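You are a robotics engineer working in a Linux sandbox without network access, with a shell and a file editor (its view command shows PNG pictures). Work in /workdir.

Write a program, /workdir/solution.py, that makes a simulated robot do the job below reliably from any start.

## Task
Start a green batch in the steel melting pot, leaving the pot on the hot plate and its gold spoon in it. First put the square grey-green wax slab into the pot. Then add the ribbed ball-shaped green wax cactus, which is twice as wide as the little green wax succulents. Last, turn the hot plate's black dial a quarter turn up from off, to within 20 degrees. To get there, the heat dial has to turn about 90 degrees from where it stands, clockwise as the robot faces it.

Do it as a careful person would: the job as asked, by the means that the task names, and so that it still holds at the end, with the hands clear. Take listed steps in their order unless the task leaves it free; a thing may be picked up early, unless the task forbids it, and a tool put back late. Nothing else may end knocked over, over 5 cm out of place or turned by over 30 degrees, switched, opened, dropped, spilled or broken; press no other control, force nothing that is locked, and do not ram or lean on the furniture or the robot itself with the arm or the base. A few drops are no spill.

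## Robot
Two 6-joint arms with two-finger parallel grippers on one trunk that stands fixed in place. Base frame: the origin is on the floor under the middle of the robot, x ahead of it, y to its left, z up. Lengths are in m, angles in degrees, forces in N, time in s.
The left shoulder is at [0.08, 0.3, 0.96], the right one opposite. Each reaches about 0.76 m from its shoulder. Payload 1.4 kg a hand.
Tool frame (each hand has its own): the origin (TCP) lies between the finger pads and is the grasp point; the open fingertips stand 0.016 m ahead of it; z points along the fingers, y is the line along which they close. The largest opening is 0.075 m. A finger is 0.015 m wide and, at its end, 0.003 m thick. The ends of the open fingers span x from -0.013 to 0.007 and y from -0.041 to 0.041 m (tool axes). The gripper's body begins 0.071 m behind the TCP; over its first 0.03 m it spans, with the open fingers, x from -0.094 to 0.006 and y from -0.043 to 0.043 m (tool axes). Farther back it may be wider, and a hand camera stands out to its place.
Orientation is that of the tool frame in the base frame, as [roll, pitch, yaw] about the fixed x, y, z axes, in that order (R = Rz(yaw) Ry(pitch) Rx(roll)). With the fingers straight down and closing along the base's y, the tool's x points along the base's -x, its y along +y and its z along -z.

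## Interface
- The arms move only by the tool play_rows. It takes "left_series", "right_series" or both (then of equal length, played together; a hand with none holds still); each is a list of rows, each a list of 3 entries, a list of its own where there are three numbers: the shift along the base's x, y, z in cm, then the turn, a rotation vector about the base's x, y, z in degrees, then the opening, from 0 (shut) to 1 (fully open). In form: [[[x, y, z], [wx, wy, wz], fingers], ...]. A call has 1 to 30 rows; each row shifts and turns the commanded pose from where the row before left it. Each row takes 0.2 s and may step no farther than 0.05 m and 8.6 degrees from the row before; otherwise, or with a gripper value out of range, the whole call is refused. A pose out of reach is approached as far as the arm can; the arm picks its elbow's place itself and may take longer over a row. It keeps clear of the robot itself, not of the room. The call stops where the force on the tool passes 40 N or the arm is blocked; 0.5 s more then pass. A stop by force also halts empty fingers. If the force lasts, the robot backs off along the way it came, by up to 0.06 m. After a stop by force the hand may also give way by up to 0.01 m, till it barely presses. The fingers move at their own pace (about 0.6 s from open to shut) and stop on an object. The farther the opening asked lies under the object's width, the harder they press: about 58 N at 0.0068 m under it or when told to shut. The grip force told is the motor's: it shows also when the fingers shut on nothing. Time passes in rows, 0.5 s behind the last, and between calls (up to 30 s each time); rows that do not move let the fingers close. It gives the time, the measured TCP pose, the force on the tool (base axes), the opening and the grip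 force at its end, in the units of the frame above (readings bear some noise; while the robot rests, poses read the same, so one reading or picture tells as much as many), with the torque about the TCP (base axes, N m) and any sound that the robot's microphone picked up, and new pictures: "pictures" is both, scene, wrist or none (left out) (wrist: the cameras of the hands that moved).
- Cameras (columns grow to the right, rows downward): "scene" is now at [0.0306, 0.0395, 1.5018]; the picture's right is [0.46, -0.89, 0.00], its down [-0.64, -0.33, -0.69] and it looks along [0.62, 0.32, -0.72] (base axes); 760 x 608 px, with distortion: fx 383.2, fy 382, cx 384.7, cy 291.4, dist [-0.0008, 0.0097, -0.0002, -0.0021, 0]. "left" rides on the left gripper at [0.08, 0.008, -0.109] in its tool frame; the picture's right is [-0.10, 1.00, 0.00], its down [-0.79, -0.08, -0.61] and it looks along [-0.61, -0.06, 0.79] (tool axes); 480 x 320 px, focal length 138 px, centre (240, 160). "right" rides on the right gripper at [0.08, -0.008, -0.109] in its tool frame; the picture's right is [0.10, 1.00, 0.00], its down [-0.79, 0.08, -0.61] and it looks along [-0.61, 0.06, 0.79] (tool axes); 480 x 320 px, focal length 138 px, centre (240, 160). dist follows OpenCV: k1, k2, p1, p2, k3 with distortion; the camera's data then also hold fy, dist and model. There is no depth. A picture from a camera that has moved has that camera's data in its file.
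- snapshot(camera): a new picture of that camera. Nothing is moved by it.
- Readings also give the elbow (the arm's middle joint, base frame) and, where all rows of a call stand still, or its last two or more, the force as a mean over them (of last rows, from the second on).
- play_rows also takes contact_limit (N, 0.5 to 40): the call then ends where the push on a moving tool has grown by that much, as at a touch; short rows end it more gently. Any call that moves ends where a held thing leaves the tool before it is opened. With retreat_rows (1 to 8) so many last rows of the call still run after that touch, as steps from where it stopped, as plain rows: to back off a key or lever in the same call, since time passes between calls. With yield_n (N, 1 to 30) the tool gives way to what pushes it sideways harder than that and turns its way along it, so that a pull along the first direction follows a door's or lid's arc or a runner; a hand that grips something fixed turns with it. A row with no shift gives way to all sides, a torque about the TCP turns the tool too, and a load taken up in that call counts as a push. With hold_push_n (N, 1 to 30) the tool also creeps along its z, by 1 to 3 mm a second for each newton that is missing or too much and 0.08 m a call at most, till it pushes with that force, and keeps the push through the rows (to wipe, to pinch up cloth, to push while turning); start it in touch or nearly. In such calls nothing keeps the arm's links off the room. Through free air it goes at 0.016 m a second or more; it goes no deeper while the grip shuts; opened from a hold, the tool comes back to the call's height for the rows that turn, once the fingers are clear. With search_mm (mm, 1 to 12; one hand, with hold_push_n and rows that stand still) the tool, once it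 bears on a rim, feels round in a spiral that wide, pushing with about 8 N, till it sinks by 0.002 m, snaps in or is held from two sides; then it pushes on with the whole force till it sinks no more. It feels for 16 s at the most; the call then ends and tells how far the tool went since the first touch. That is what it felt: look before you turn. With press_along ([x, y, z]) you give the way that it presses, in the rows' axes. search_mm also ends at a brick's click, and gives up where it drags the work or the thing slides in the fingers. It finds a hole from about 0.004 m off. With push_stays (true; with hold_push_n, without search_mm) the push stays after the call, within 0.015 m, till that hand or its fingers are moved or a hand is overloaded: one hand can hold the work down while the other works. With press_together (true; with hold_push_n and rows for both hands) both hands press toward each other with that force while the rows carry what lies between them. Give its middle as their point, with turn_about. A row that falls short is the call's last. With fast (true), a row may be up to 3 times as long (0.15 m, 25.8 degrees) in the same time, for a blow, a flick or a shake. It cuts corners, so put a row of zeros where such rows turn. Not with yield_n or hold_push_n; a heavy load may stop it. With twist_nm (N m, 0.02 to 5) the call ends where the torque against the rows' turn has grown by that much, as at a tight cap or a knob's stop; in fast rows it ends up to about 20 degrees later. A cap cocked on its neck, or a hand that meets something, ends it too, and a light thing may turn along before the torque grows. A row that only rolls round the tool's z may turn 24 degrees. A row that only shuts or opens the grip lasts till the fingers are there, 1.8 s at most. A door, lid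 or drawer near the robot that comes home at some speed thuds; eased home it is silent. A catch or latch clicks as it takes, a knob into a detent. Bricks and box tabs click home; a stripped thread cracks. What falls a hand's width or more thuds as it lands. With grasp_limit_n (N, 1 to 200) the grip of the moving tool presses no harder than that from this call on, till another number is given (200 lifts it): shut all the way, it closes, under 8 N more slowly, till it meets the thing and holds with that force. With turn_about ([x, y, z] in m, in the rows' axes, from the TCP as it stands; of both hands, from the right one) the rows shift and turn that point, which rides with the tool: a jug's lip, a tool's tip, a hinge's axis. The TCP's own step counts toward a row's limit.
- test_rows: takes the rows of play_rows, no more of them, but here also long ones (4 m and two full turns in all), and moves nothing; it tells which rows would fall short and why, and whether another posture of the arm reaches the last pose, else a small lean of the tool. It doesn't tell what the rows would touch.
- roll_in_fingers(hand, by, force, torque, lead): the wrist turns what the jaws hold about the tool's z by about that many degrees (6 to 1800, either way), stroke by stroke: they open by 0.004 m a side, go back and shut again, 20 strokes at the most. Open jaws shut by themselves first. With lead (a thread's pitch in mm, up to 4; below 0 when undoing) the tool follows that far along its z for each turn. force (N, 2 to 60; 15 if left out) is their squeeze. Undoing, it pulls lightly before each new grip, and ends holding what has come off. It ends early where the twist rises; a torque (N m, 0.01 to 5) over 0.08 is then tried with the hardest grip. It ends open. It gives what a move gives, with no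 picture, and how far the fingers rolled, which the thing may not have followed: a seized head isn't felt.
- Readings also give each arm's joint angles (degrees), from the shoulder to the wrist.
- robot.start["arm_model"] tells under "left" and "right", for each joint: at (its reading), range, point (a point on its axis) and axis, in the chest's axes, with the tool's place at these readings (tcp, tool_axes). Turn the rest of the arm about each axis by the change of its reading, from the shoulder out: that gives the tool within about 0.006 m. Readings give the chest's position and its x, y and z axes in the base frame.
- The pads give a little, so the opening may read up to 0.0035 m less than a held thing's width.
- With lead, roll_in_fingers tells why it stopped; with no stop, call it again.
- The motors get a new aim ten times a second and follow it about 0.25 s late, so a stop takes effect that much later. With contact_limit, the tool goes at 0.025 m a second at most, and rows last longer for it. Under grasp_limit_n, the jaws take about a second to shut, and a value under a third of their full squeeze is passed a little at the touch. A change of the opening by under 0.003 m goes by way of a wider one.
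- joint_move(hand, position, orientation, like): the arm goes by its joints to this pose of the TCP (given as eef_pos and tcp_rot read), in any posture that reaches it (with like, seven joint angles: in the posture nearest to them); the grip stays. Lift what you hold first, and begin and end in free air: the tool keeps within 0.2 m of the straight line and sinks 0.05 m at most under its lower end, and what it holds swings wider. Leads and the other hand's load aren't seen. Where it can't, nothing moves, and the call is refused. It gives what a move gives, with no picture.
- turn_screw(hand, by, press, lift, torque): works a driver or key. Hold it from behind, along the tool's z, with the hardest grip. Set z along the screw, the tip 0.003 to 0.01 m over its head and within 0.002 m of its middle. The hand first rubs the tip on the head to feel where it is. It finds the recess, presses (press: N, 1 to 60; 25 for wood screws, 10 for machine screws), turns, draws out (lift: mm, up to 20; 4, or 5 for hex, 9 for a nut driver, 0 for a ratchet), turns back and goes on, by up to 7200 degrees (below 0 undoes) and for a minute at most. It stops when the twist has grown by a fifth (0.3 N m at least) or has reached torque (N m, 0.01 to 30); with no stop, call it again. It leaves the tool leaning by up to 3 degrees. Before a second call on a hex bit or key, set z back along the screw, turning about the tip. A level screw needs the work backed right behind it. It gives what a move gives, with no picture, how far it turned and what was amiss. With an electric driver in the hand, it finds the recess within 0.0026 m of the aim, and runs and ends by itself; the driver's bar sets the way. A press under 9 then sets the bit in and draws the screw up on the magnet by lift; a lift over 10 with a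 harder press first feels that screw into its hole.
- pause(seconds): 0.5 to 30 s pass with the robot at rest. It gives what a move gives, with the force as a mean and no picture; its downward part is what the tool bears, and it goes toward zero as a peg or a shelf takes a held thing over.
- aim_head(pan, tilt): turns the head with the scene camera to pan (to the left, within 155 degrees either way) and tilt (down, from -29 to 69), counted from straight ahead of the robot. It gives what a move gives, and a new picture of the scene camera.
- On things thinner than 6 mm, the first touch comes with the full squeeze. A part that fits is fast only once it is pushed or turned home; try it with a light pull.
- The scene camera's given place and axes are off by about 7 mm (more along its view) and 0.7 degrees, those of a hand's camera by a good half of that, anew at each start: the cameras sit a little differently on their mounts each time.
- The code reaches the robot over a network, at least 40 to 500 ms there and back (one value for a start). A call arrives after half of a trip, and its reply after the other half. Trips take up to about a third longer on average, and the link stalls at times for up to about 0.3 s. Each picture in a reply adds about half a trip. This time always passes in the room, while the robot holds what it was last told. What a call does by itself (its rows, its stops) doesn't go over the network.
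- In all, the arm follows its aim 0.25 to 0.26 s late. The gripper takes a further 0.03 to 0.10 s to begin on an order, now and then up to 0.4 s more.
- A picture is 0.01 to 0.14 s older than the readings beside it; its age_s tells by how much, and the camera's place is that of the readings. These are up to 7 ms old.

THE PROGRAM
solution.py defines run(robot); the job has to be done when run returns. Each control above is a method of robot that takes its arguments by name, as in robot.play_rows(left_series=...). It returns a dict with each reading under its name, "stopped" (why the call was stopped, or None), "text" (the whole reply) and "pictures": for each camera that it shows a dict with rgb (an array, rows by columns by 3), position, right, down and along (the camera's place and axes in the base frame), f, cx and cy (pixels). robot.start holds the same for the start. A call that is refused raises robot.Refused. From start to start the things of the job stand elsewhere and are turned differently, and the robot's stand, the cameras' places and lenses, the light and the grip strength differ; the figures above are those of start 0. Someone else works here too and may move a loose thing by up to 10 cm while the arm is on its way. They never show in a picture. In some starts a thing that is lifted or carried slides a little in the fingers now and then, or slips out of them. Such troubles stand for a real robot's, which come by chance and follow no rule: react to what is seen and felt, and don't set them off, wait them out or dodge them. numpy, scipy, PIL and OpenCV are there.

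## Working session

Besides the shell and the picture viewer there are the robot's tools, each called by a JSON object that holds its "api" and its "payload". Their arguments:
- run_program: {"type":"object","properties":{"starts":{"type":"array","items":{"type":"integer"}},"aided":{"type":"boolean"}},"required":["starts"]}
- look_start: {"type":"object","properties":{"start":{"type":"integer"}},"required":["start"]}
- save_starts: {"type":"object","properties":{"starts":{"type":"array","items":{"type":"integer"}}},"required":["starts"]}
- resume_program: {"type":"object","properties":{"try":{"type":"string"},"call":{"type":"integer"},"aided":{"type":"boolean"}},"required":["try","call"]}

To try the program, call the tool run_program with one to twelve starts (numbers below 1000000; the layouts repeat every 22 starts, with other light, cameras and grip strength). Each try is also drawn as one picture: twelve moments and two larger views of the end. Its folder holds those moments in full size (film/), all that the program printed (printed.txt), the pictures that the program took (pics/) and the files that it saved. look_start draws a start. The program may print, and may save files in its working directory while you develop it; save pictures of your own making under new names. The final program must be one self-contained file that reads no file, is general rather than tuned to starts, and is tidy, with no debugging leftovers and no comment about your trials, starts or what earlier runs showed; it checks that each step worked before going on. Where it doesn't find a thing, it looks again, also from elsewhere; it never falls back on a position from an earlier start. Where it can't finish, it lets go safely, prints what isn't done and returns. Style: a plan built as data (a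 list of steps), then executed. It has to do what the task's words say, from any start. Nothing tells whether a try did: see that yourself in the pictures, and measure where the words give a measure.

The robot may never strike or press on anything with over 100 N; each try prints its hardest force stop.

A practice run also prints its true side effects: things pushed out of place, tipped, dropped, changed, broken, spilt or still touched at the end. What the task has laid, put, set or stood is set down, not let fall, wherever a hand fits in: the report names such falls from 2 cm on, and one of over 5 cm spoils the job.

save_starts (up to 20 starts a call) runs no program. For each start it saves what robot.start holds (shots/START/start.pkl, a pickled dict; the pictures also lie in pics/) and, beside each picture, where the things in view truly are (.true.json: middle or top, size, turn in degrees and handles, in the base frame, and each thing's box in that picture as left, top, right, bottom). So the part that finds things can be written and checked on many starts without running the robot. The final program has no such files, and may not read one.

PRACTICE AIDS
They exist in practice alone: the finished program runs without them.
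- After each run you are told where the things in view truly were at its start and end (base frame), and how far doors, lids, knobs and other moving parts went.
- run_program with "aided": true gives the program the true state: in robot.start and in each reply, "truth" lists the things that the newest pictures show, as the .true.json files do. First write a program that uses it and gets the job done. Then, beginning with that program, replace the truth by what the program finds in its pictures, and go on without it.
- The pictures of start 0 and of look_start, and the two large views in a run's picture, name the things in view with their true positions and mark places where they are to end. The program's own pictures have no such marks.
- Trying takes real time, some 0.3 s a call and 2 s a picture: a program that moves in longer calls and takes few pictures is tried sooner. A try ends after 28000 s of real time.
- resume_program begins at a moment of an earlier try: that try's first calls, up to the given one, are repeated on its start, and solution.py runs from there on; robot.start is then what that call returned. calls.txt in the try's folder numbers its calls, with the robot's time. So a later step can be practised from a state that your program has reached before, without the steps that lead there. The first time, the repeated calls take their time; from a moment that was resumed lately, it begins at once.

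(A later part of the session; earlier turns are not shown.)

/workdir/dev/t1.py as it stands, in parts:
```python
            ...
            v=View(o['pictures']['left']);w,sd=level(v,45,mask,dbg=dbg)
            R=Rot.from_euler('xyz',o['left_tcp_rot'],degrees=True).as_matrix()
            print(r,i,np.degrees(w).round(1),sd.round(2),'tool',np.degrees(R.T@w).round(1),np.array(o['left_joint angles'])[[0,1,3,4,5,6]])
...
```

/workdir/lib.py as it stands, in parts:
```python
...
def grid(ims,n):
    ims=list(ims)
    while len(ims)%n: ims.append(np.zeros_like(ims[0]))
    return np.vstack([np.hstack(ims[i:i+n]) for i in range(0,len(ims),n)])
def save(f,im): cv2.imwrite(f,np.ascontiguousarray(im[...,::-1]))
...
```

```bash
cd /workdir; ls; ls dev runs; cat lib.py; cat dev/kin.py dev/drv.py dev/vis.py dev/env.py dev/geo.py
```

```text
dev
lib.py
pics
runs
shots
solution.py
start0
tab.py
dev:
drv.py
e1.py
e2.py
e3.py
e4.py
env.py
geo.py
kin.py
t1.py
t2.py
t3.py
t4.py
t5.py
vis.py

runs:
003_start0
004_start1
005_start1
006_start0
006_start14
006_start16
006_start17
006_start19
006_start3
006_start4
006_start6
007_start14
007_start17
007_start19
007_start4
import json,pickle,numpy as np,cv2
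def truth(s):
    T={}
    for c in ['scene','left','right']:
        for t in json.load(open(f'/workdir/shots/{s}/pics/000_{c}.true.json'))['things']:
            T[t['name']]=t
    return T
def start(s): return pickle.load(open(f'/workdir/shots/{s}/start.pkl','rb'))
def proj(p,X):
    X=np.atleast_2d(np.array(X,float))-np.array(p['position'])
    x=X@np.array(p['right']);y=X@np.array(p['down']);z=X@np.array(p['along'])
    x=x/z;y=y/z
    if 'dist' in p:
        k1,k2,p1,p2,k3=p['dist'];r=x*x+y*y;g=1+k1*r+k2*r*r+k3*r**3
        x,y=x*g+2*p1*x*y+p2*(r+2*x*x),y*g+p1*(r+2*y*y)+2*p2*x*y
    return np.stack([p['cx']+p['f']*x,p['cy']+p.get('fy',p['f'])*y],1)
def crop(p,X,h=60,k=5):
    u,v=proj(p,X)[0]
    M=np.array([[k,0,k*(h-u)],[0,k,k*(h-v)]],float)
    return cv2.warpAffine(p['rgb'],M,(2*h*k,2*h*k),flags=cv2.INTER_CUBIC)
def grid(ims,n):
    ims=list(ims)
    while len(ims)%n: ims.append(np.zeros_like(ims[0]))
    return np.vstack([np.hstack(ims[i:i+n]) for i in range(0,len(ims),n)])
def save(f,im): cv2.imwrite(f,np.ascontiguousarray(im[...,::-1]))
def loadpic(f):
    p=json.load(open(f.replace('.png','.json')))
    p={k:(np.array(v) if isinstance(v,list) else v) for k,v in p.items()}
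    p['rgb']=cv2.imread(f)[...,::-1].copy()
    return p
def ring(c,r,n=60,ax=None):
    a=np.linspace(0,2*np.pi,n)
    if ax is None: e1,e2=np.array([1.,0,0]),np.array([0,1.,0])
    else: e2=np.array([0,0,1.]);e1=np.cross(e2,ax)
    return np.array(c)+r*(np.outer(np.cos(a),e1)+np.outer(np.sin(a),e2))
def rect(t,z=None):
    a=np.radians(t['yaw']);e1=np.array([np.cos(a),np.sin(a),0]);e2=np.array([-e1[1],e1[0],0]);c=np.array(t['centre']);c[2]=t['foot_top_z'][1] if z is None else z
    return np.array([c+i*e1*t['size'][0]/2+j*e2*t['size'][1]/2 for i,j in [(1,1),(1,-1),(-1,-1),(-1,1),(1,1)]])
def overlay(p,curves,k=2,col=(0,255,255)):
    im=cv2.resize(p['rgb'],None,fx=k,fy=k,interpolation=cv2.INTER_CUBIC)
    for c in curves:
        if ((np.array(c)-p['position'])@p['along']).min()<0.01: continue
        cv2.polylines(im,[(((proj(p,c)+.5)*k-.5)*16).astype(np.int32)],False,col,1,cv2.LINE_AA,4)
    return im
def bowl(t):
    a=np.radians(t['yaw']);return np.array(t['centre'])+0.0415*np.array([np.cos(a),np.sin(a),0])
def truecurves(T):
    b=bowl(T['steel melting pot']);b[2]=.882
    d=T['heat dial'];ax=np.array([.7071,.7071,0])
    c=[ring(b,.057),ring(np.array(d['pivot'])-.012*ax,.0175,ax=ax),rect(T['grey-green wax slab']),ring(T['green wax cactus']['centre'],.026)]
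    if 'pink heart mould' in T: c.append(rect(T['pink heart mould']))
    return c
import numpy as np, cv2, pickle, json
from scipy.spatial.transform import Rotation as Rot

def unit(v):
    v=np.asarray(v,float); return v/np.linalg.norm(v)
def rot(axis,deg): return Rot.from_rotvec(unit(axis)*np.radians(deg)).as_matrix()
def tool_axes(azim,tilt,roll=0):
    """tilt from straight down toward azimuth, then roll about tool z"""
    return rot([0,0,1],azim)@rot([0,1,0],-tilt)@np.diag([-1.,1,-1])@rot([0,0,1],roll)
class Arm:
    def __init__(s,start,side):
        m=start['arm_model'][side]; k=[0,1,3,4,5,6]
        s.at=np.array(m['at'])[k]; s.range=np.array(m['range'])[k]
        s.point=np.array(m['point'])[k]+np.array(start['chest position'])
        s.axis=np.array([unit(m['axis'][i]) for i in k])
        s.tcp=np.array(m['tcp'])+np.array(start['chest position'])
        s.R0=Rot.from_euler('xyz',start[side+'_tcp_rot'],degrees=True).as_matrix()
    def fk(s,q):
        R=np.eye(3);t=np.zeros(3);P=[];A=[]
        for i in range(6):
            P.append(R@s.point[i]+t);A.append(R@s.axis[i])
            Q=cv2.Rodrigues(s.axis[i]*np.radians(q[i]-s.at[i]))[0]
            t=R@(s.point[i]-Q@s.point[i])+t;R=R@Q
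        return R@s.tcp+t,R@s.R0,np.array(P),np.array(A)
    def ik(s,p,R,q=None,n=60):
        q=np.array(s.at if q is None else q,float)
        for _ in range(n):
            t,Q,P,A=s.fk(q)
            e=np.r_[p-t,0.2*cv2.Rodrigues(R@Q.T)[0].ravel()]
            if np.linalg.norm(e)<1e-4: break
            J=np.vstack([np.cross(A,t-P).T,0.2*A.T])
            d=np.degrees(np.linalg.solve(J.T@J+1e-4*np.eye(6),J.T@e))
            d*=min(1,20/np.abs(d).max())
            q=np.clip(q+d,s.range[:,0],s.range[:,1])
        return q,np.linalg.norm(e)
LOG=[]
class Hand:
    def __init__(s,robot,side):
        s.r=robot;s.side=side;s.take(robot.start);s.cp=s.p.copy();s.cR=s.R.copy();s.g=1.0
    def take(s,o):
        s.o=o;s.p=np.array(o[s.side+'_eef_pos']);s.R=Rot.from_euler('xyz',o[s.side+'_tcp_rot'],degrees=True).as_matrix()
        s.q=np.array(o[s.side+'_joint angles'])[[0,1,3,4,5,6]]
    def go(s,p,R=None,g=None,step=0.03,dstep=7,rest=2,**kw):
        p=np.array(p,float);R=s.cR if R is None else R;g=s.g if g is None else g
        d=p-s.cp;w=Rot.from_matrix(R@s.cR.T).as_rotvec(degrees=True)
        n=int(max(1,np.ceil(np.linalg.norm(d)/step),np.ceil(np.linalg.norm(w)/dstep)))
        rows=[[(d*100/n).tolist(),(w/n).tolist(),g]]*n+[[[0,0,0],[0,0,0],g]]*rest
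        pics=kw.pop('pictures','none')
        for i in range(0,len(rows),30):
            s.take(s.r.play_rows(**{s.side+'_series':rows[i:i+30]},pictures=pics if i+30>=len(rows) else 'none',**kw))
        s.cp=p;s.cR=R;s.g=g
        if VERB: print(s.side,'cmd',p.round(4),'err mm',((s.p-p)*1000).round(1),'deg',Rot.from_matrix(s.R@R.T).as_rotvec(degrees=True).round(1),'q',s.q,'F',s.o[s.side+'_ft_force'],s.o['stopped'])
        LOG.append(s.o)
        return s.o
from scipy.optimize import least_squares
from scipy import ndimage
UP=np.array([0,0,1.])
def turn(v): return Rot.from_rotvec(v).as_matrix()
class View:
    def __init__(s,p):
        s.rgb=np.ascontiguousarray(p['rgb'],np.uint8);s.pos=np.array(p['position'],float)
        s.R=Rot.from_matrix(np.stack([p['right'],p['down'],p['along']],1)).as_matrix()
        s.K=np.array([[p['f'],0,p['cx']-.5],[0,p.get('fy',p['f']),p['cy']-.5],[0,0,1]]);s.dist=np.array(p.get('dist',np.zeros(5)),float)
    def project(s,X):
        X=np.asarray(X,float);c=(X-s.pos)@s.R;z=np.maximum(c[...,2],1e-3);x=c[...,0]/z;y=c[...,1]/z
        if s.dist.any():
            k1,k2,p1,p2,k3=s.dist;r=np.minimum(x*x+y*y,3);g=1+k1*r+k2*r*r+k3*r**3
            x,y=x*g+2*p1*x*y+p2*(r+2*x*x),y*g+p1*(r+2*y*y)+2*p2*x*y
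        return np.stack([s.K[0,0]*x+s.K[0,2],s.K[1,1]*y+s.K[1,2]],-1)
    def rays(s,uv):
        xy=cv2.undistortPoints(np.array(uv,float).reshape(-1,1,2),s.K,s.dist).reshape(-1,2)
        d=np.c_[xy,np.ones(len(xy))]@s.R.T
        return d/np.linalg.norm(d,axis=1,keepdims=True)
    def on_plane(s,uv,z):
        d=s.rays(uv);return s.pos+d*((z-s.pos[2])/d[:,2])[:,None]
def segments(v,mask=None,minlen=14):
    g=cv2.cvtColor(v.rgb,cv2.COLOR_RGB2GRAY)
    g=(255*(g/255.)**.7).astype(np.uint8)
    S=cv2.createLineSegmentDetector(cv2.LSD_REFINE_STD,0.8,0.6,1.2).detect(g)[0].reshape(-1,2,2).astype(float)
    L=np.linalg.norm(S[:,0]-S[:,1],axis=1);ok=L>minlen
    if mask is not None:
        m=S.mean(1).round().astype(int);ok&=~mask[m[:,1].clip(0,mask.shape[0]-1),m[:,0].clip(0,mask.shape[1]-1)]
    return S[ok],L[ok]
def level(v,yaw,mask=None,span=7,prior=4,dbg=None):
    S,L=segments(v,mask)
    a,b=v.rays(S[:,0]),v.rays(S[:,1]);n=np.cross(a,b);n/=np.linalg.norm(n,axis=1,keepdims=True);m=a+b;m/=np.linalg.norm(m,axis=1,keepdims=True)
    A=rot(UP,yaw);sig=np.radians(0.25)+0.35/L
    def res(w):
        D=turn(w).swapaxes(-1,-2)@A
        return (n@D)/np.sqrt(np.maximum(1-(m@D)**2,.05))
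    g=np.radians(np.arange(-span,span+.1,1.));W=np.stack(np.meshgrid(g,g,g),-1).reshape(-1,3)
    r=np.abs(res(W)).min(-1)
    sc=(np.exp(-.5*(r/(sig+np.radians(.5)))**2)*L).sum(1)/40-.5*(W**2).sum(1)/np.radians(prior)**2
    w=W[sc.argmax()]
    for _ in range(3):
        r=res(w);k=np.abs(r).argmin(1);ok=np.abs(r).min(1)<3*sig+np.radians(.5)
        f=least_squares(lambda w:np.r_[(res(w)[np.arange(len(k)),k]/sig)[ok],w/np.radians(prior)],w,loss='cauchy');w=f.x
    sd=np.degrees(np.sqrt(np.diag(np.linalg.inv(f.jac.T@f.jac))))
    if dbg is not None:
        im=cv2.resize(v.rgb,None,fx=1.4,fy=1.4)
        for s_,kk,o in zip(S,k,ok): cv2.line(im,tuple((s_[0]*1.4).astype(int)),tuple((s_[1]*1.4).astype(int)),[(255,0,0),(0,255,0),(0,0,255)][kk] if o else (255,255,0),2 if o else 1)
        dbg.append(im[::-1,::-1])
    return w,sd
import sys;sys.path.insert(0,'/workdir')
exec(open('/workdir/dev/kin.py').read());exec(open('/workdir/dev/vis.py').read())
from lib import *
np.set_printoptions(suppress=True,linewidth=200,precision=4)
A45=rot(UP,45)
gmask=np.zeros((320,480),np.uint8);cv2.fillPoly(gmask,[np.array([[135,215],[205,135],[215,220],[270,220],[270,135],[358,215],[300,320],[190,320]])],1);gmask=gmask>0
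def fixed(o,piv,cam='left'):
    v=View(o['pictures'][cam]);m=gmask.copy() if cam=='left' else np.zeros(v.rgb.shape[:2],bool)
    yy,xx=np.mgrid[:m.shape[0],:m.shape[1]];d=v.rays(np.c_[xx.ravel(),yy.ravel()])
    e=piv+A45@[-0.12,-0.22,0]-v.pos
    m|=((np.cross(e,d)[:,2]<0)&(d[:,:2]@e[:2]>-1)).reshape(m.shape)
    w,sd=level(v,45,m,span=6 if cam=='left' else 3,prior=3)
    c=np.array(o['left_eef_pos']) if cam=='left' else v.pos
    v.pos=c+turn(w)@(v.pos-c);v.R=turn(w)@v.R;v.w=np.degrees(w);v.sd=sd
    return v
def draw(v,curves,k=2,col=(0,255,255),im=None):
    if im is None: im=cv2.resize(v.rgb,None,fx=k,fy=k,interpolation=cv2.INTER_CUBIC)
    for c in curves:
        if ((np.array(c)-v.pos)@v.R[:,2]).min()<0.01: continue
        cv2.polylines(im,[(((v.project(c)+.5)*k-.5)*16).astype(np.int32)],False,col,1,cv2.LINE_AA,4)
    return im
def ortho(v,c,half,z,k,A=A45,ticks=0.02):
    g=np.arange(-half,half,1/k);U,V=np.meshgrid(-g,-g,indexing='ij');P=np.array([c[0],c[1],z])+U[...,None]*A[:,0]+V[...,None]*A[:,1]
    uv=v.project(P).astype(np.float32);im=cv2.remap(v.rgb,uv[...,0],uv[...,1],cv2.INTER_CUBIC)
    if ticks:
        for t in np.arange(-int(half/ticks),int(half/ticks)+1)*ticks:
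            i=int((half-t)*k);cl=(255,0,0) if abs(t)<1e-6 else (0,255,255)
            im[i:i+1,::4]=cl;im[::4,i:i+1]=cl
            cv2.putText(im,f'{t*100:.0f}',(i+2,12),0,.45,(0,0,255));cv2.putText(im,f'{t*100:.0f}',(2,i-2),0,.45,(0,0,255))
    return im
def hand_points(gap):
    P=[]
    for z in [.016,.011,.005,-.002,-.01,-.018,-.026,-.034,-.041,-.0476,-.054,-.066]:
        t=np.interp(z,[-.0476,-.01,.016],[.0225,.006,.0025]);xb=np.interp(z,[-.053,-.045,-.03,.016],[-.094,-.068,-.0476,-.006])
        for x in np.linspace(xb,.007,2+int((.007-xb)/.012)):
            for s in (1,-1): P+=[[x,s*(gap/2+t),z]]
        for x in (xb,.007):
            for s in (1,-1): P+=[[x,s*gap/2,z]]
    nf=len(P)
    for z in (-.064,-.09):
        for y in np.linspace(-.045,.045,8): P+=[[.008,y,z],[-.094,y,z]]
        for x in np.linspace(-.094,.008,8)[1:-1]: P+=[[x,.045,z],[x,-.045,z]]
    for z in (-.11,-.14,-.17,-.2):
        for a in np.arange(8)*np.pi/4: P+=[[-.044+.031*np.cos(a),.031*np.sin(a),z]]
    for x in np.arange(-.01,.08,.008): P+=[[x,.014,-.12],[x,.002,-.12],[x,.008,-.131]]
    for x,z in [(.075,-.122),(.09,-.108),(.108,-.126),(.092,-.141)]:
        for y in (-.007,.008,.023): P+=[[x,y,z]]
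    return np.array(P),nf
def seg(P,a,b):
    a=np.array(a);d=np.array(b)-a;t=np.clip((P-a)@d/(d@d),0,1);return np.linalg.norm(P-a-t[...,None]*d,axis=-1)
def box(P,lo,hi):
    q=np.maximum(np.array(lo)-P,P-np.array(hi));return np.linalg.norm(np.maximum(q,0),axis=-1)+np.minimum(q.max(-1),0)
def cyl(P,c,r,top):
    a=np.hypot(P[...,0]-c[0],P[...,1]-c[1])-r;b=P[...,2]-top
    return np.hypot(np.maximum(a,0),np.maximum(b,0))+np.minimum(np.maximum(a,b),0)
```

```bash
cd /workdir; cat dev/t3.py; cat dev/t5.py; cat dev/e4.py; cat solution.py | head -50; cat shots/0/pics/*scene*.true.json | head -c 5000
```

```text
exec(open('dev/env.py').read())
CO=pickle.load(open('/tmp/co.pkl','rb'))
R0=Rot.from_matrix(np.array([[-.0975,.9952,0],[-.786,-.077,-.613],[-.61,-.06,.79]]).T).as_matrix();c0=np.array([.08,.008,-.109])
def pr(X,m):
    c=(X-c0-m[:3])@(turn(m[3:])@R0);return c[:,:2]/c[:,2:]*137.5+[239.5,159.5]
def model(k,gap,sg):
    z1,t1,z2,t2,z3,t3,x3,xa,ya,xt,t0=k;g=gap/2
    xs=lambda z:.007+(x3-.007)*(.016-z)/(.016-z3)
    P=np.array([[xs(z3),g+t3,z3],[xs(z2),g+t2,z2],[xs(z1),g+t1,z1],[.007,g+t0,.016],[.007,g,.016],[xt,g,.016],[xa,g+ya,-.03]]);P[:,1]*=sg;return P
def dist(c,P):
    a,b=P[:-1],P[1:];d=b-a;t=np.clip(((c[:,None]-a)*d).sum(-1)/(d*d).sum(-1),0,1);e=c[:,None]-a-t[...,None]*d
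    return np.linalg.norm(e,axis=-1).min(1)
D=[]
for s,i,c,gap in CO:
    top=c[:,1].min();c=c[c[:,1]<top+(62 if i==1 else 58)][::3];D.append(([4,14,17,19].index(s),c,.075 if i==1 else 0))
def res(x):
    k=x[:11];r=[]
    for j,c,gap in D:
        m=x[11+6*j:17+6*j];r.append(np.minimum(*[dist(c,pr(model(k,gap,sg)[:None if gap else 5],m)) for sg in(1,-1)])/.4/3)
    M=x[11:].reshape(4,6);r+=[(M[:,:3]/.005).ravel(),(M[:,3:]/.007).ravel(),(k-k0)/.004]
    return np.concatenate(r)
k0=np.array([0,.006,-.04,.027,-.06,.029,.009,-.05,.001,-.003,.002])
x=np.r_[k0,np.zeros(24)]
for fs in (10,3,1): f=least_squares(res,x,loss='soft_l1',f_scale=fs,x_scale=.003);x=f.x
print('z1,t1,z2,t2,z3,t3,x3,xa,ya,xt,t0',x[:11]);M=x[11:].reshape(4,6);print(M[:,:3]*1000,np.degrees(M[:,3:]));print(np.sqrt(np.mean(f.fun[:-35]**2))*1.2)
im=np.full((600,810*2,3),255,np.uint8)
for n,(j,c,gap) in enumerate(D[:2]):
    for p in c: cv2.circle(im,tuple(((p-[110-270*n,100])*3).astype(int)),1,(255,0,0))
    for sg in (1,-1): cv2.polylines(im,[((pr(model(x[:11],gap,sg),M[j])-[110-270*n,100])*3).astype(np.int32)],False,(0,0,255))
save('/tmp/a.png',im[:420])
exec(open('dev/env.py').read());exec(open('dev/geo.py').read())
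H,nf=hand_points(0)
def clear(P,pot,yaw):
    h=-np.array([np.cos(yaw),np.sin(yaw),0]);c=np.r_[pot[:2],.877]
    d={'t':P[:,2]-.762,'h':np.maximum(-(P[:,0]+.002-(P[:,2]-.757)*.2),box(P,[-.003,-.035,.7],[.14,.095,.805]))+.006*(np.arange(len(P))<40),
     'm':cyl(P,[-.051,.045],.0305-.01,.788-.01)-.01,'p':np.minimum(cyl(P,pot,.062,.882),seg(P,c,c+.16*h)-.018),'w':box(P,[-.06,-.12,.7],[0,-.055,.785])}
    k=min(d,key=lambda k:d[k].min());return d[k].min(),k
for s in [0,3,4,1,14,16,17]:
    T=truth(s);piv=np.array(T['heat dial']['pivot']);arm=Arm(start(s),'left');o=piv*[1,1,0]
    pot=A45.T@(bowl(T['steel melting pot'])-o);yaw=np.radians(T['steel melting pot']['yaw']-45)
    print('start',s,piv,pot); print('gamma',' '.join(f'{p:8d}' for p in range(10,71,10)))
    for al in (25,30,35,40,45,55):
        row=[];n=np.array([0,-np.sin(np.radians(al)),np.cos(np.radians(al))]);t=np.cross([1,0,0],n)
        for ga in range(10,71,10):
            z=np.cos(np.radians(ga))*t+np.sin(np.radians(ga))*np.array([1,0,0]);Rl=np.stack([-n,np.cross(z,-n),z],1);cs=[];ok=True
            for Lx,lift in [(.002,.01),(.002,0),(.017,0)]:
                tip=np.array([-.008,0,.778])+(.016+lift)*n+Lx*t;pl=tip-Rl@[.007,0,.016]
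                cs.append(clear(H@Rl.T+pl,pot,yaw));q2,e=arm.ik(A45@pl+o,A45@Rl,[20,60,50,20,90,0]);ok&=e<3e-4 and q2[2]>22 and q2[3]<85
            c,k=min(cs);row.append(f"{c*1000:3.0f}{k}{'*' if ok else ' '}{q2[2]:3.0f}")
        print('al',al,' '.join(row))
def run(robot):
    L=Hand(robot,'left');T={t['name']:t for t in robot.start['truth']}
    L.go(L.p+[-0.03,0,0.09],tool_axes(0,20),rest=0)
    L.go([0.24,0.52,1.13],tool_axes(50,65),pictures='wrist',rest=3)
    L.go(L.cp,g=0,rest=1,pictures='wrist')
    L.go(L.cp,g=1,rest=1)
    LOG.append(robot.aim_head(pan=5,tilt=52))
    pickle.dump(LOG,open('log.pkl','wb'))
VERB=0
import numpy as np, cv2, pickle, json
from scipy.spatial.transform import Rotation as Rot

def unit(v):
    v=np.asarray(v,float); return v/np.linalg.norm(v)
def rot(axis,deg): return Rot.from_rotvec(unit(axis)*np.radians(deg)).as_matrix()
def tool_axes(azim,tilt,roll=0):
    """tilt from straight down toward azimuth, then roll about tool z"""
    return rot([0,0,1],azim)@rot([0,1,0],-tilt)@np.diag([-1.,1,-1])@rot([0,0,1],roll)
class Arm:
    def __init__(s,start,side):
        m=start['arm_model'][side]; k=[0,1,3,4,5,6]
        s.at=np.array(m['at'])[k]; s.range=np.array(m['range'])[k]
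        s.point=np.array(m['point'])[k]+np.array(start['chest position'])
        s.axis=np.array([unit(m['axis'][i]) for i in k])
        s.tcp=np.array(m['tcp'])+np.array(start['chest position'])
        s.R0=Rot.from_euler('xyz',start[side+'_tcp_rot'],degrees=True).as_matrix()
    def fk(s,q):
        R=np.eye(3);t=np.zeros(3);P=[];A=[]
        for i in range(6):
            P.append(R@s.point[i]+t);A.append(R@s.axis[i])
            Q=cv2.Rodrigues(s.axis[i]*np.radians(q[i]-s.at[i]))[0]
            t=R@(s.point[i]-Q@s.point[i])+t;R=R@Q
        return R@s.tcp+t,R@s.R0,np.array(P),np.array(A)
    def ik(s,p,R,q=None,n=60):
        q=np.array(s.at if q is None else q,float)
        for _ in range(n):
            t,Q,P,A=s.fk(q)
            e=np.r_[p-t,0.2*cv2.Rodrigues(R@Q.T)[0].ravel()]
            if np.linalg.norm(e)<1e-4: break
            J=np.vstack([np.cross(A,t-P).T,0.2*A.T])
            d=np.degrees(np.linalg.solve(J.T@J+1e-4*np.eye(6),J.T@e))
            d*=min(1,20/np.abs(d).max())
            q=np.clip(q+d,s.range[:,0],s.range[:,1])
        return q,np.linalg.norm(e)
LOG=[]
class Hand:
    def __init__(s,robot,side):
        s.r=robot;s.side=side;s.take(robot.start);s.cp=s.p.copy();s.cR=s.R.copy();s.g=1.0
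    def take(s,o):
        s.o=o;s.p=np.array(o[s.side+'_eef_pos']);s.R=Rot.from_euler('xyz',o[s.side+'_tcp_rot'],degrees=True).as_matrix()
        s.q=np.array(o[s.side+'_joint angles'])[[0,1,3,4,5,6]]
    def go(s,p,R=None,g=None,step=0.03,dstep=7,rest=2,**kw):
        p=np.array(p,float);R=s.cR if R is None else R;g=s.g if g is None else g
        d=p-s.cp;w=Rot.from_matrix(R@s.cR.T).as_rotvec(degrees=True)
        n=int(max(1,np.ceil(np.linalg.norm(d)/step),np.ceil(np.linalg.norm(w)/dstep)))
        rows=[[(d*100/n).tolist(),(w/n).tolist(),g]]*n+[[[0,0,0],[0,0,0],g]]*rest
        pics=kw.pop('pictures','none')
        for i in range(0,len(rows),30):
{"time_s": 0.0, "things": [{"name": "grey-green wax slab", "centre": [0.509, 0.085, 0.759], "size": [0.056, 0.056, 0.019], "yaw": -45.0, "tilt": 0, "foot_top_z": [0.75, 0.769], "box": [454, 367, 485, 395]}, {"name": "steel melting pot", "centre": [0.726, 0.212, 0.849], "size": [0.272, 0.127, 0.066], "yaw": -43.0, "tilt": 0, "foot_top_z": [0.816, 0.882], "handles": [[0.668, 0.266, 0.877]], "box": [403, 244, 506, 288]}, {"name": "green wax cactus", "centre": [0.511, 0.448, 0.764], "size": [0.052, 0.052, 0.028], "yaw": -37.0, "tilt": 0, "foot_top_z": [0.75, 0.778]}, {"name": "heat dial", "centre": [0.716, 0.103, 0.778], "handles": [[0.714, 0.101, 0.778]], "moves": "turns", "axis": [0.71, 0.71, 0.0], "pivot": [0.722, 0.109, 0.778], "now": 0.0, "shut_open": [0.0, 252.0], "box": [482, 302, 498, 316]}, {"name": "pink heart mould", "centre": [0.442, 0.384, 0.756], "size": [0.189, 0.11, 0.012], "yaw": -42.0, "tilt": 0, "foot_top_z": [0.75, 0.761], "box": [293, 327, 382, 384]}, {"name": "seven-cup succulent mould", "centre": [0.3, 0.494, 0.836], "size": [0.116, 0.106, 0.024], "yaw": -35.0, "tilt": 0, "foot_top_z": [0.824, 0.848], "box":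 [264, 347, 279, 380]}, {"name": "rose-shaped wax succulent", "centre": [0.579, 0.342, 0.759], "size": [0.03, 0.029, 0.017], "yaw": -45.0, "tilt": 0, "foot_top_z": [0.75, 0.767], "box": [374, 315, 382, 324]}, {"name": "tulip glass of lime hearts", "centre": [0.584, 0.387, 0.777], "size": [0.044, 0.041, 0.054], "yaw": 6.0, "tilt": 0, "foot_top_z": [0.75, 0.804]}, {"name": "tool case lid", "centre": [0.352, 0.529, 0.815], "handles": [[0.393, 0.488, 0.814]], "moves": "turns", "axis": [-0.71, -0.71, 0.0], "pivot": [0.311, 0.57, 0.807], "now": -0.0, "shut_open": [0.0, 100.0], "box": [263, 336, 288, 390]}, {"name": "pointed wax succulent", "centre": [0.601, 0.321, 0.758], "size": [0.03, 0.028, 0.016], "yaw": -45.0, "tilt": 0, "foot_top_z": [0.75, 0.766]}, {"name": "flat daisy mould", "centre": [0.59, 0.221, 0.755], "size": [0.075, 0.107, 0.01], "yaw": -32.0, "tilt": 0, "foot_top_z": [0.75, 0.76], "box": [403, 313, 451, 357]}, {"name": "black plastic spacer", "centre": [0.484, 0.502, 0.753], "size": [0.03, 0.008, 0.006], "yaw": -129.0, "tilt": 0, "foot_top_z": [0.75, 0.755], "box": [303, 318, 309, 328]}, {"name": "white tool case", "centre": [0.352, 0.529, 0.778], "size": [0.112, 0.215, 0.056], "yaw": -45.0, "tilt": 0, "foot_top_z": [0.75, 0.806], "box": [262, 343, 292, 404]}, {"name": "tulip glass of sage hearts", "centre": [0.627, 0.362, 0.777], "size": [0.044, 0.041, 0.054], "yaw": -11.0, "tilt": 0, "foot_top_z": [0.75, 0.804], "box": [380, 285, 391, 295]}, {"name": "plain white heart tealight", "centre": [0.461, 0.527, 0.764], "size": [0.039, 0.043, 0.028], "yaw": -45.0, "tilt": 0, "foot_top_z": [0.75, 0.778], "box": [288, 317, 300, 333]}, {"name": "plain white heart tealight", "centre": [0.523, 0.503, 0.764], "size": [0.037, 0.039, 0.028], "yaw": -45.0, "tilt": 0, "foot_top_z":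 [0.75, 0.778], "box": [306, 302, 322, 318]}]}
```

View /workdir/start0/pics/000_scene.png

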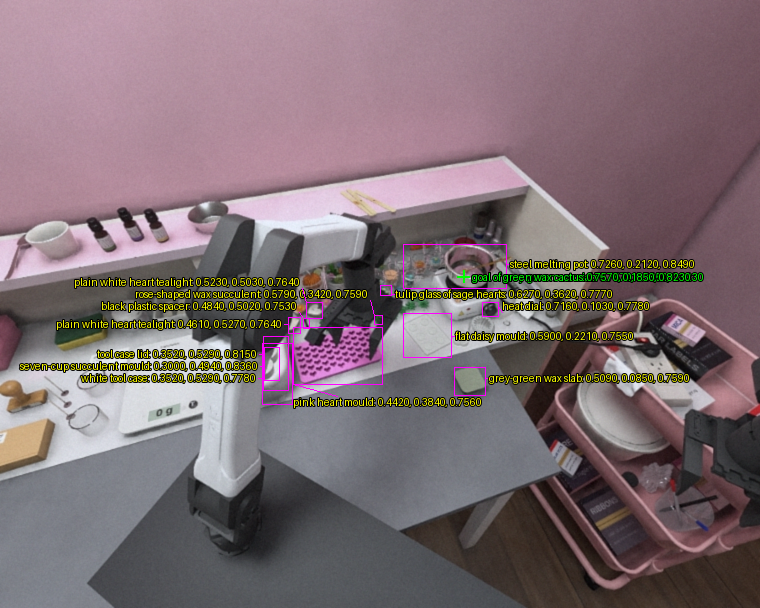

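```bash
cd /workdir; cat > /tmp/v.py <<'E'
exec(open('dev/env.py').read())
ims=[]
for s in (4,14,17,19):
    L=pickle.load(open(f'runs/007_start{s}/log.pkl','rb'))
    ims.append(L[4]['pictures']['scene']['rgb'])
save('/tmp/a.png',grid(ims,2))
E
python /tmp/v.py
```

```text
(no output)
```

View /tmp/a.png

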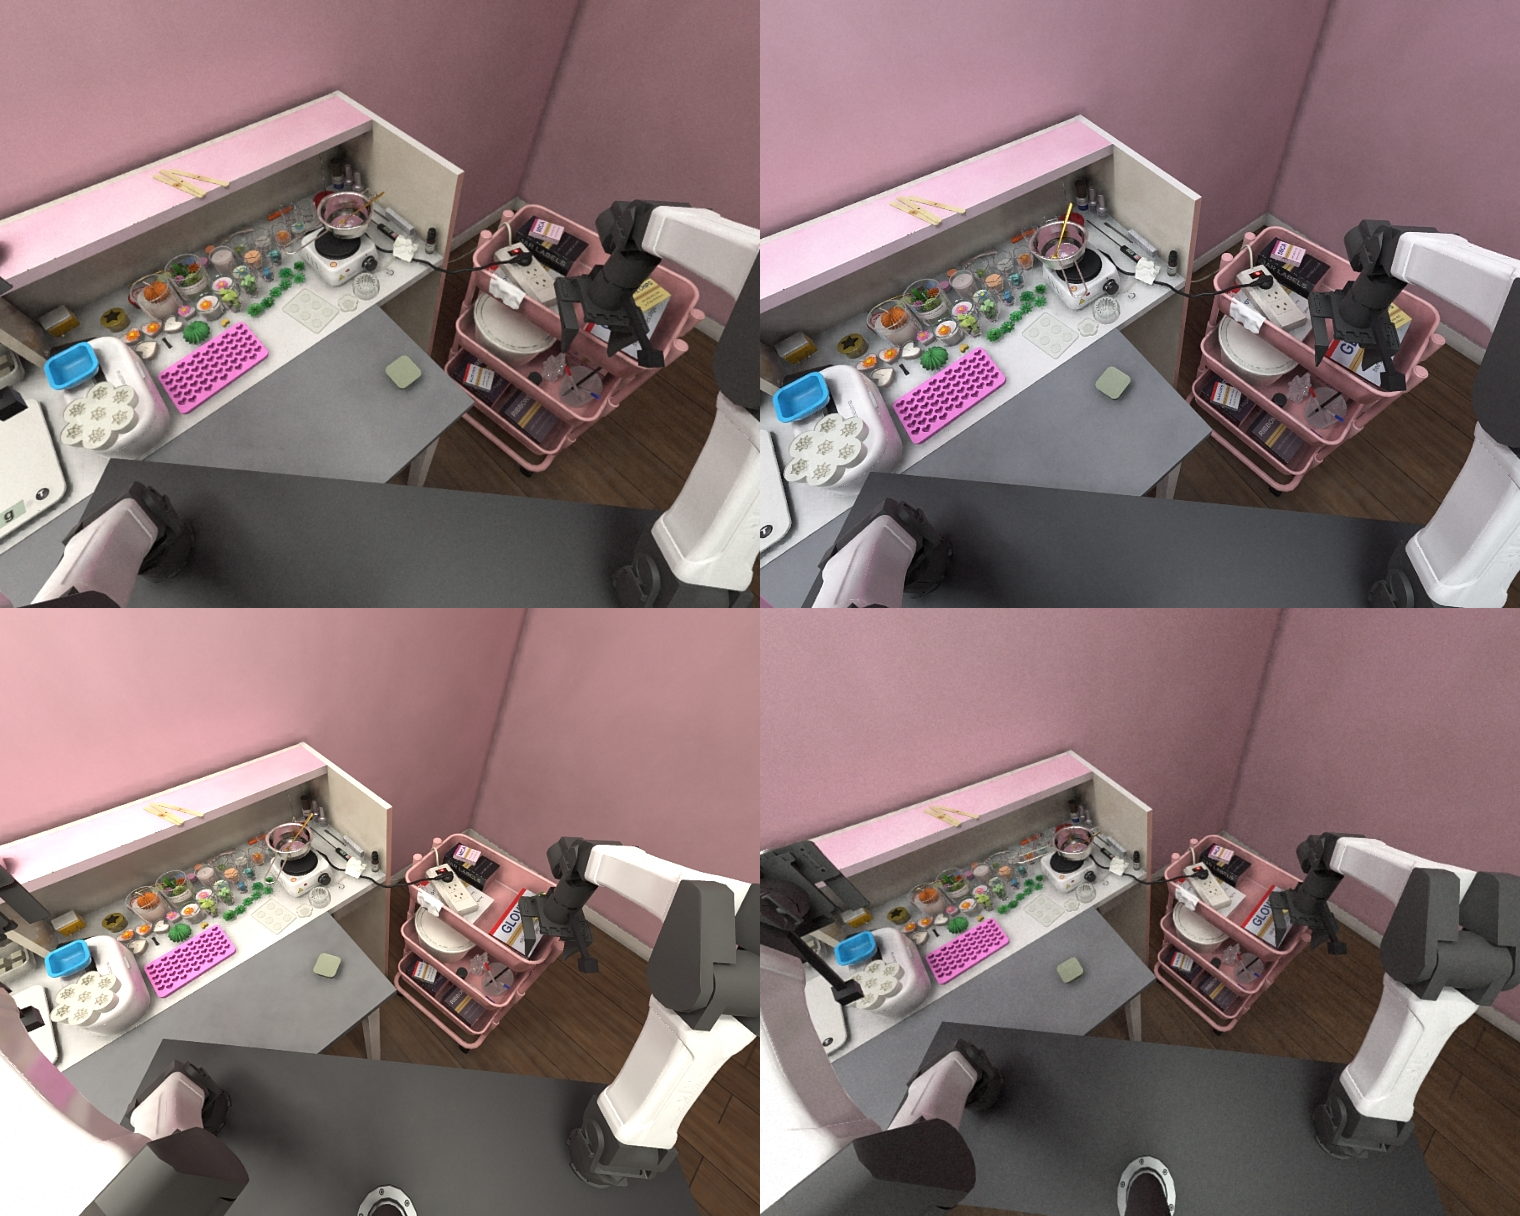

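```bash
cd /workdir; cat > /tmp/v.py <<'E'
exec(open('dev/env.py').read())
ims=[]
L=pickle.load(open(f'runs/005_start1/log.pkl','rb'))
for i,o in enumerate(L):
    if 'left' in o['pictures']:
        im=np.ascontiguousarray(o['pictures']['left']['rgb'][::-1,::-1]);cv2.putText(im,str(i),(5,20),0,.7,(255,255,0),2);ims.append(im)
        R=Rot.from_euler('xyz',o['left_tcp_rot'],degrees=True).as_matrix()
        print(i,o['left_eef_pos'],R[:,2].round(2),o['left_finger_gap'])
save('/tmp/a.png',grid(ims[:12],3))
E
python /tmp/v.py; cat dev/e3.py
```

```text
1 [0.541, 0.0798, 0.9292] [ 0.45  0.45 -0.77] 0.075
2 [0.5607, 0.0956, 0.8568] [ 0.5   0.49 -0.72] 0.075
3 [0.5807, 0.107, 0.8294] [ 0.53  0.51 -0.68] 0.075
4 [0.5804, 0.1119, 0.8117] [ 0.45  0.58 -0.68] 0.075
5 [0.5511, 0.1071, 0.8477] [ 0.58  0.41 -0.7 ] 0.075
6 [0.5937, 0.0918, 0.8589] [ 0.59 -0.15 -0.8 ] 0.075
7 [0.6264, 0.0855, 0.8469] [ 0.64 -0.32 -0.7 ] 0.075
8 [0.5589, 0.0987, 0.9759] [ 0.56 -0.15 -0.81] 0.075
9 [0.6298, 0.2268, 1.0031] [ 0.6  -0.23 -0.77] 0.075
10 [0.6312, 0.227, 0.9472] [ 0.57 -0.23 -0.79] 0.075
11 [0.6333, 0.2263, 0.9222] [ 0.58 -0.23 -0.78] 0.075
12 [0.6414, 0.2253, 0.9938] [ 0.59 -0.23 -0.77] 0.0539
13 [0.6381, 0.2254, 0.9727] [ 0.77 -0.25 -0.59] 0.075
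14 [0.3915, 0.1547, 0.9477] [ 0.26 -0.15 -0.95] 0.075
def dial_R(a,theta,psi):
    az=np.degrees(np.arctan2(a[1],a[0]))
    return rot(a,-psi)@tool_axes(az,90-theta)
def run(robot):
    T={t['name']:t for t in robot.start['truth']}
    a=unit([1,1,0]);D=np.array(T['heat dial']['pivot']);v=np.cross([0,0,1],a)
    L=Hand(robot,'left')
    o=L.go(L.p+[0,0,0.08],tool_axes(0,15))
    up=np.array([0,0,1.])
    L.go(D-0.1*a+0.15*up,dial_R(a,50,0),pictures='wrist')
    L.go(D-0.07*a+0.08*up,dial_R(a,45,0),pictures='wrist')
    L.go(D-0.05*a+0.045*up,dial_R(a,42,0),pictures='wrist')
    L.go(D-0.045*a+0.035*up-0.01*v,dial_R(a,42,-20),pictures='wrist')
    L.go(D-0.07*a+0.08*up,dial_R(a,45,0),pictures='wrist')
    L.go(D-0.05*a+0.07*up-0.03*v,tool_axes(0,35),pictures='wrist')
    L.go(D-0.03*a+0.06*up-0.06*v,tool_axes(-15,45),pictures='wrist')
    L.go(D-0.07*a+0.2*up,tool_axes(0,35),pictures='wrist')
    P=D+0.078*a+0.029*v;P[2]=0.882
    for h in (0.11,0.07,0.04):
        L.go(P+h*up-[0.01,0,0],tool_axes(-8,38),pictures='wrist')
    L.go(P+0.11*up,tool_axes(-8,38),g=0.72,pictures='wrist')
    L.go(P+0.11*up,tool_axes(-8,55),g=1,pictures='wrist')
    L.go([0.4,0.15,0.95],tool_axes(0,15),pictures='wrist')
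    pickle.dump(LOG,open('log.pkl','wb'))
```

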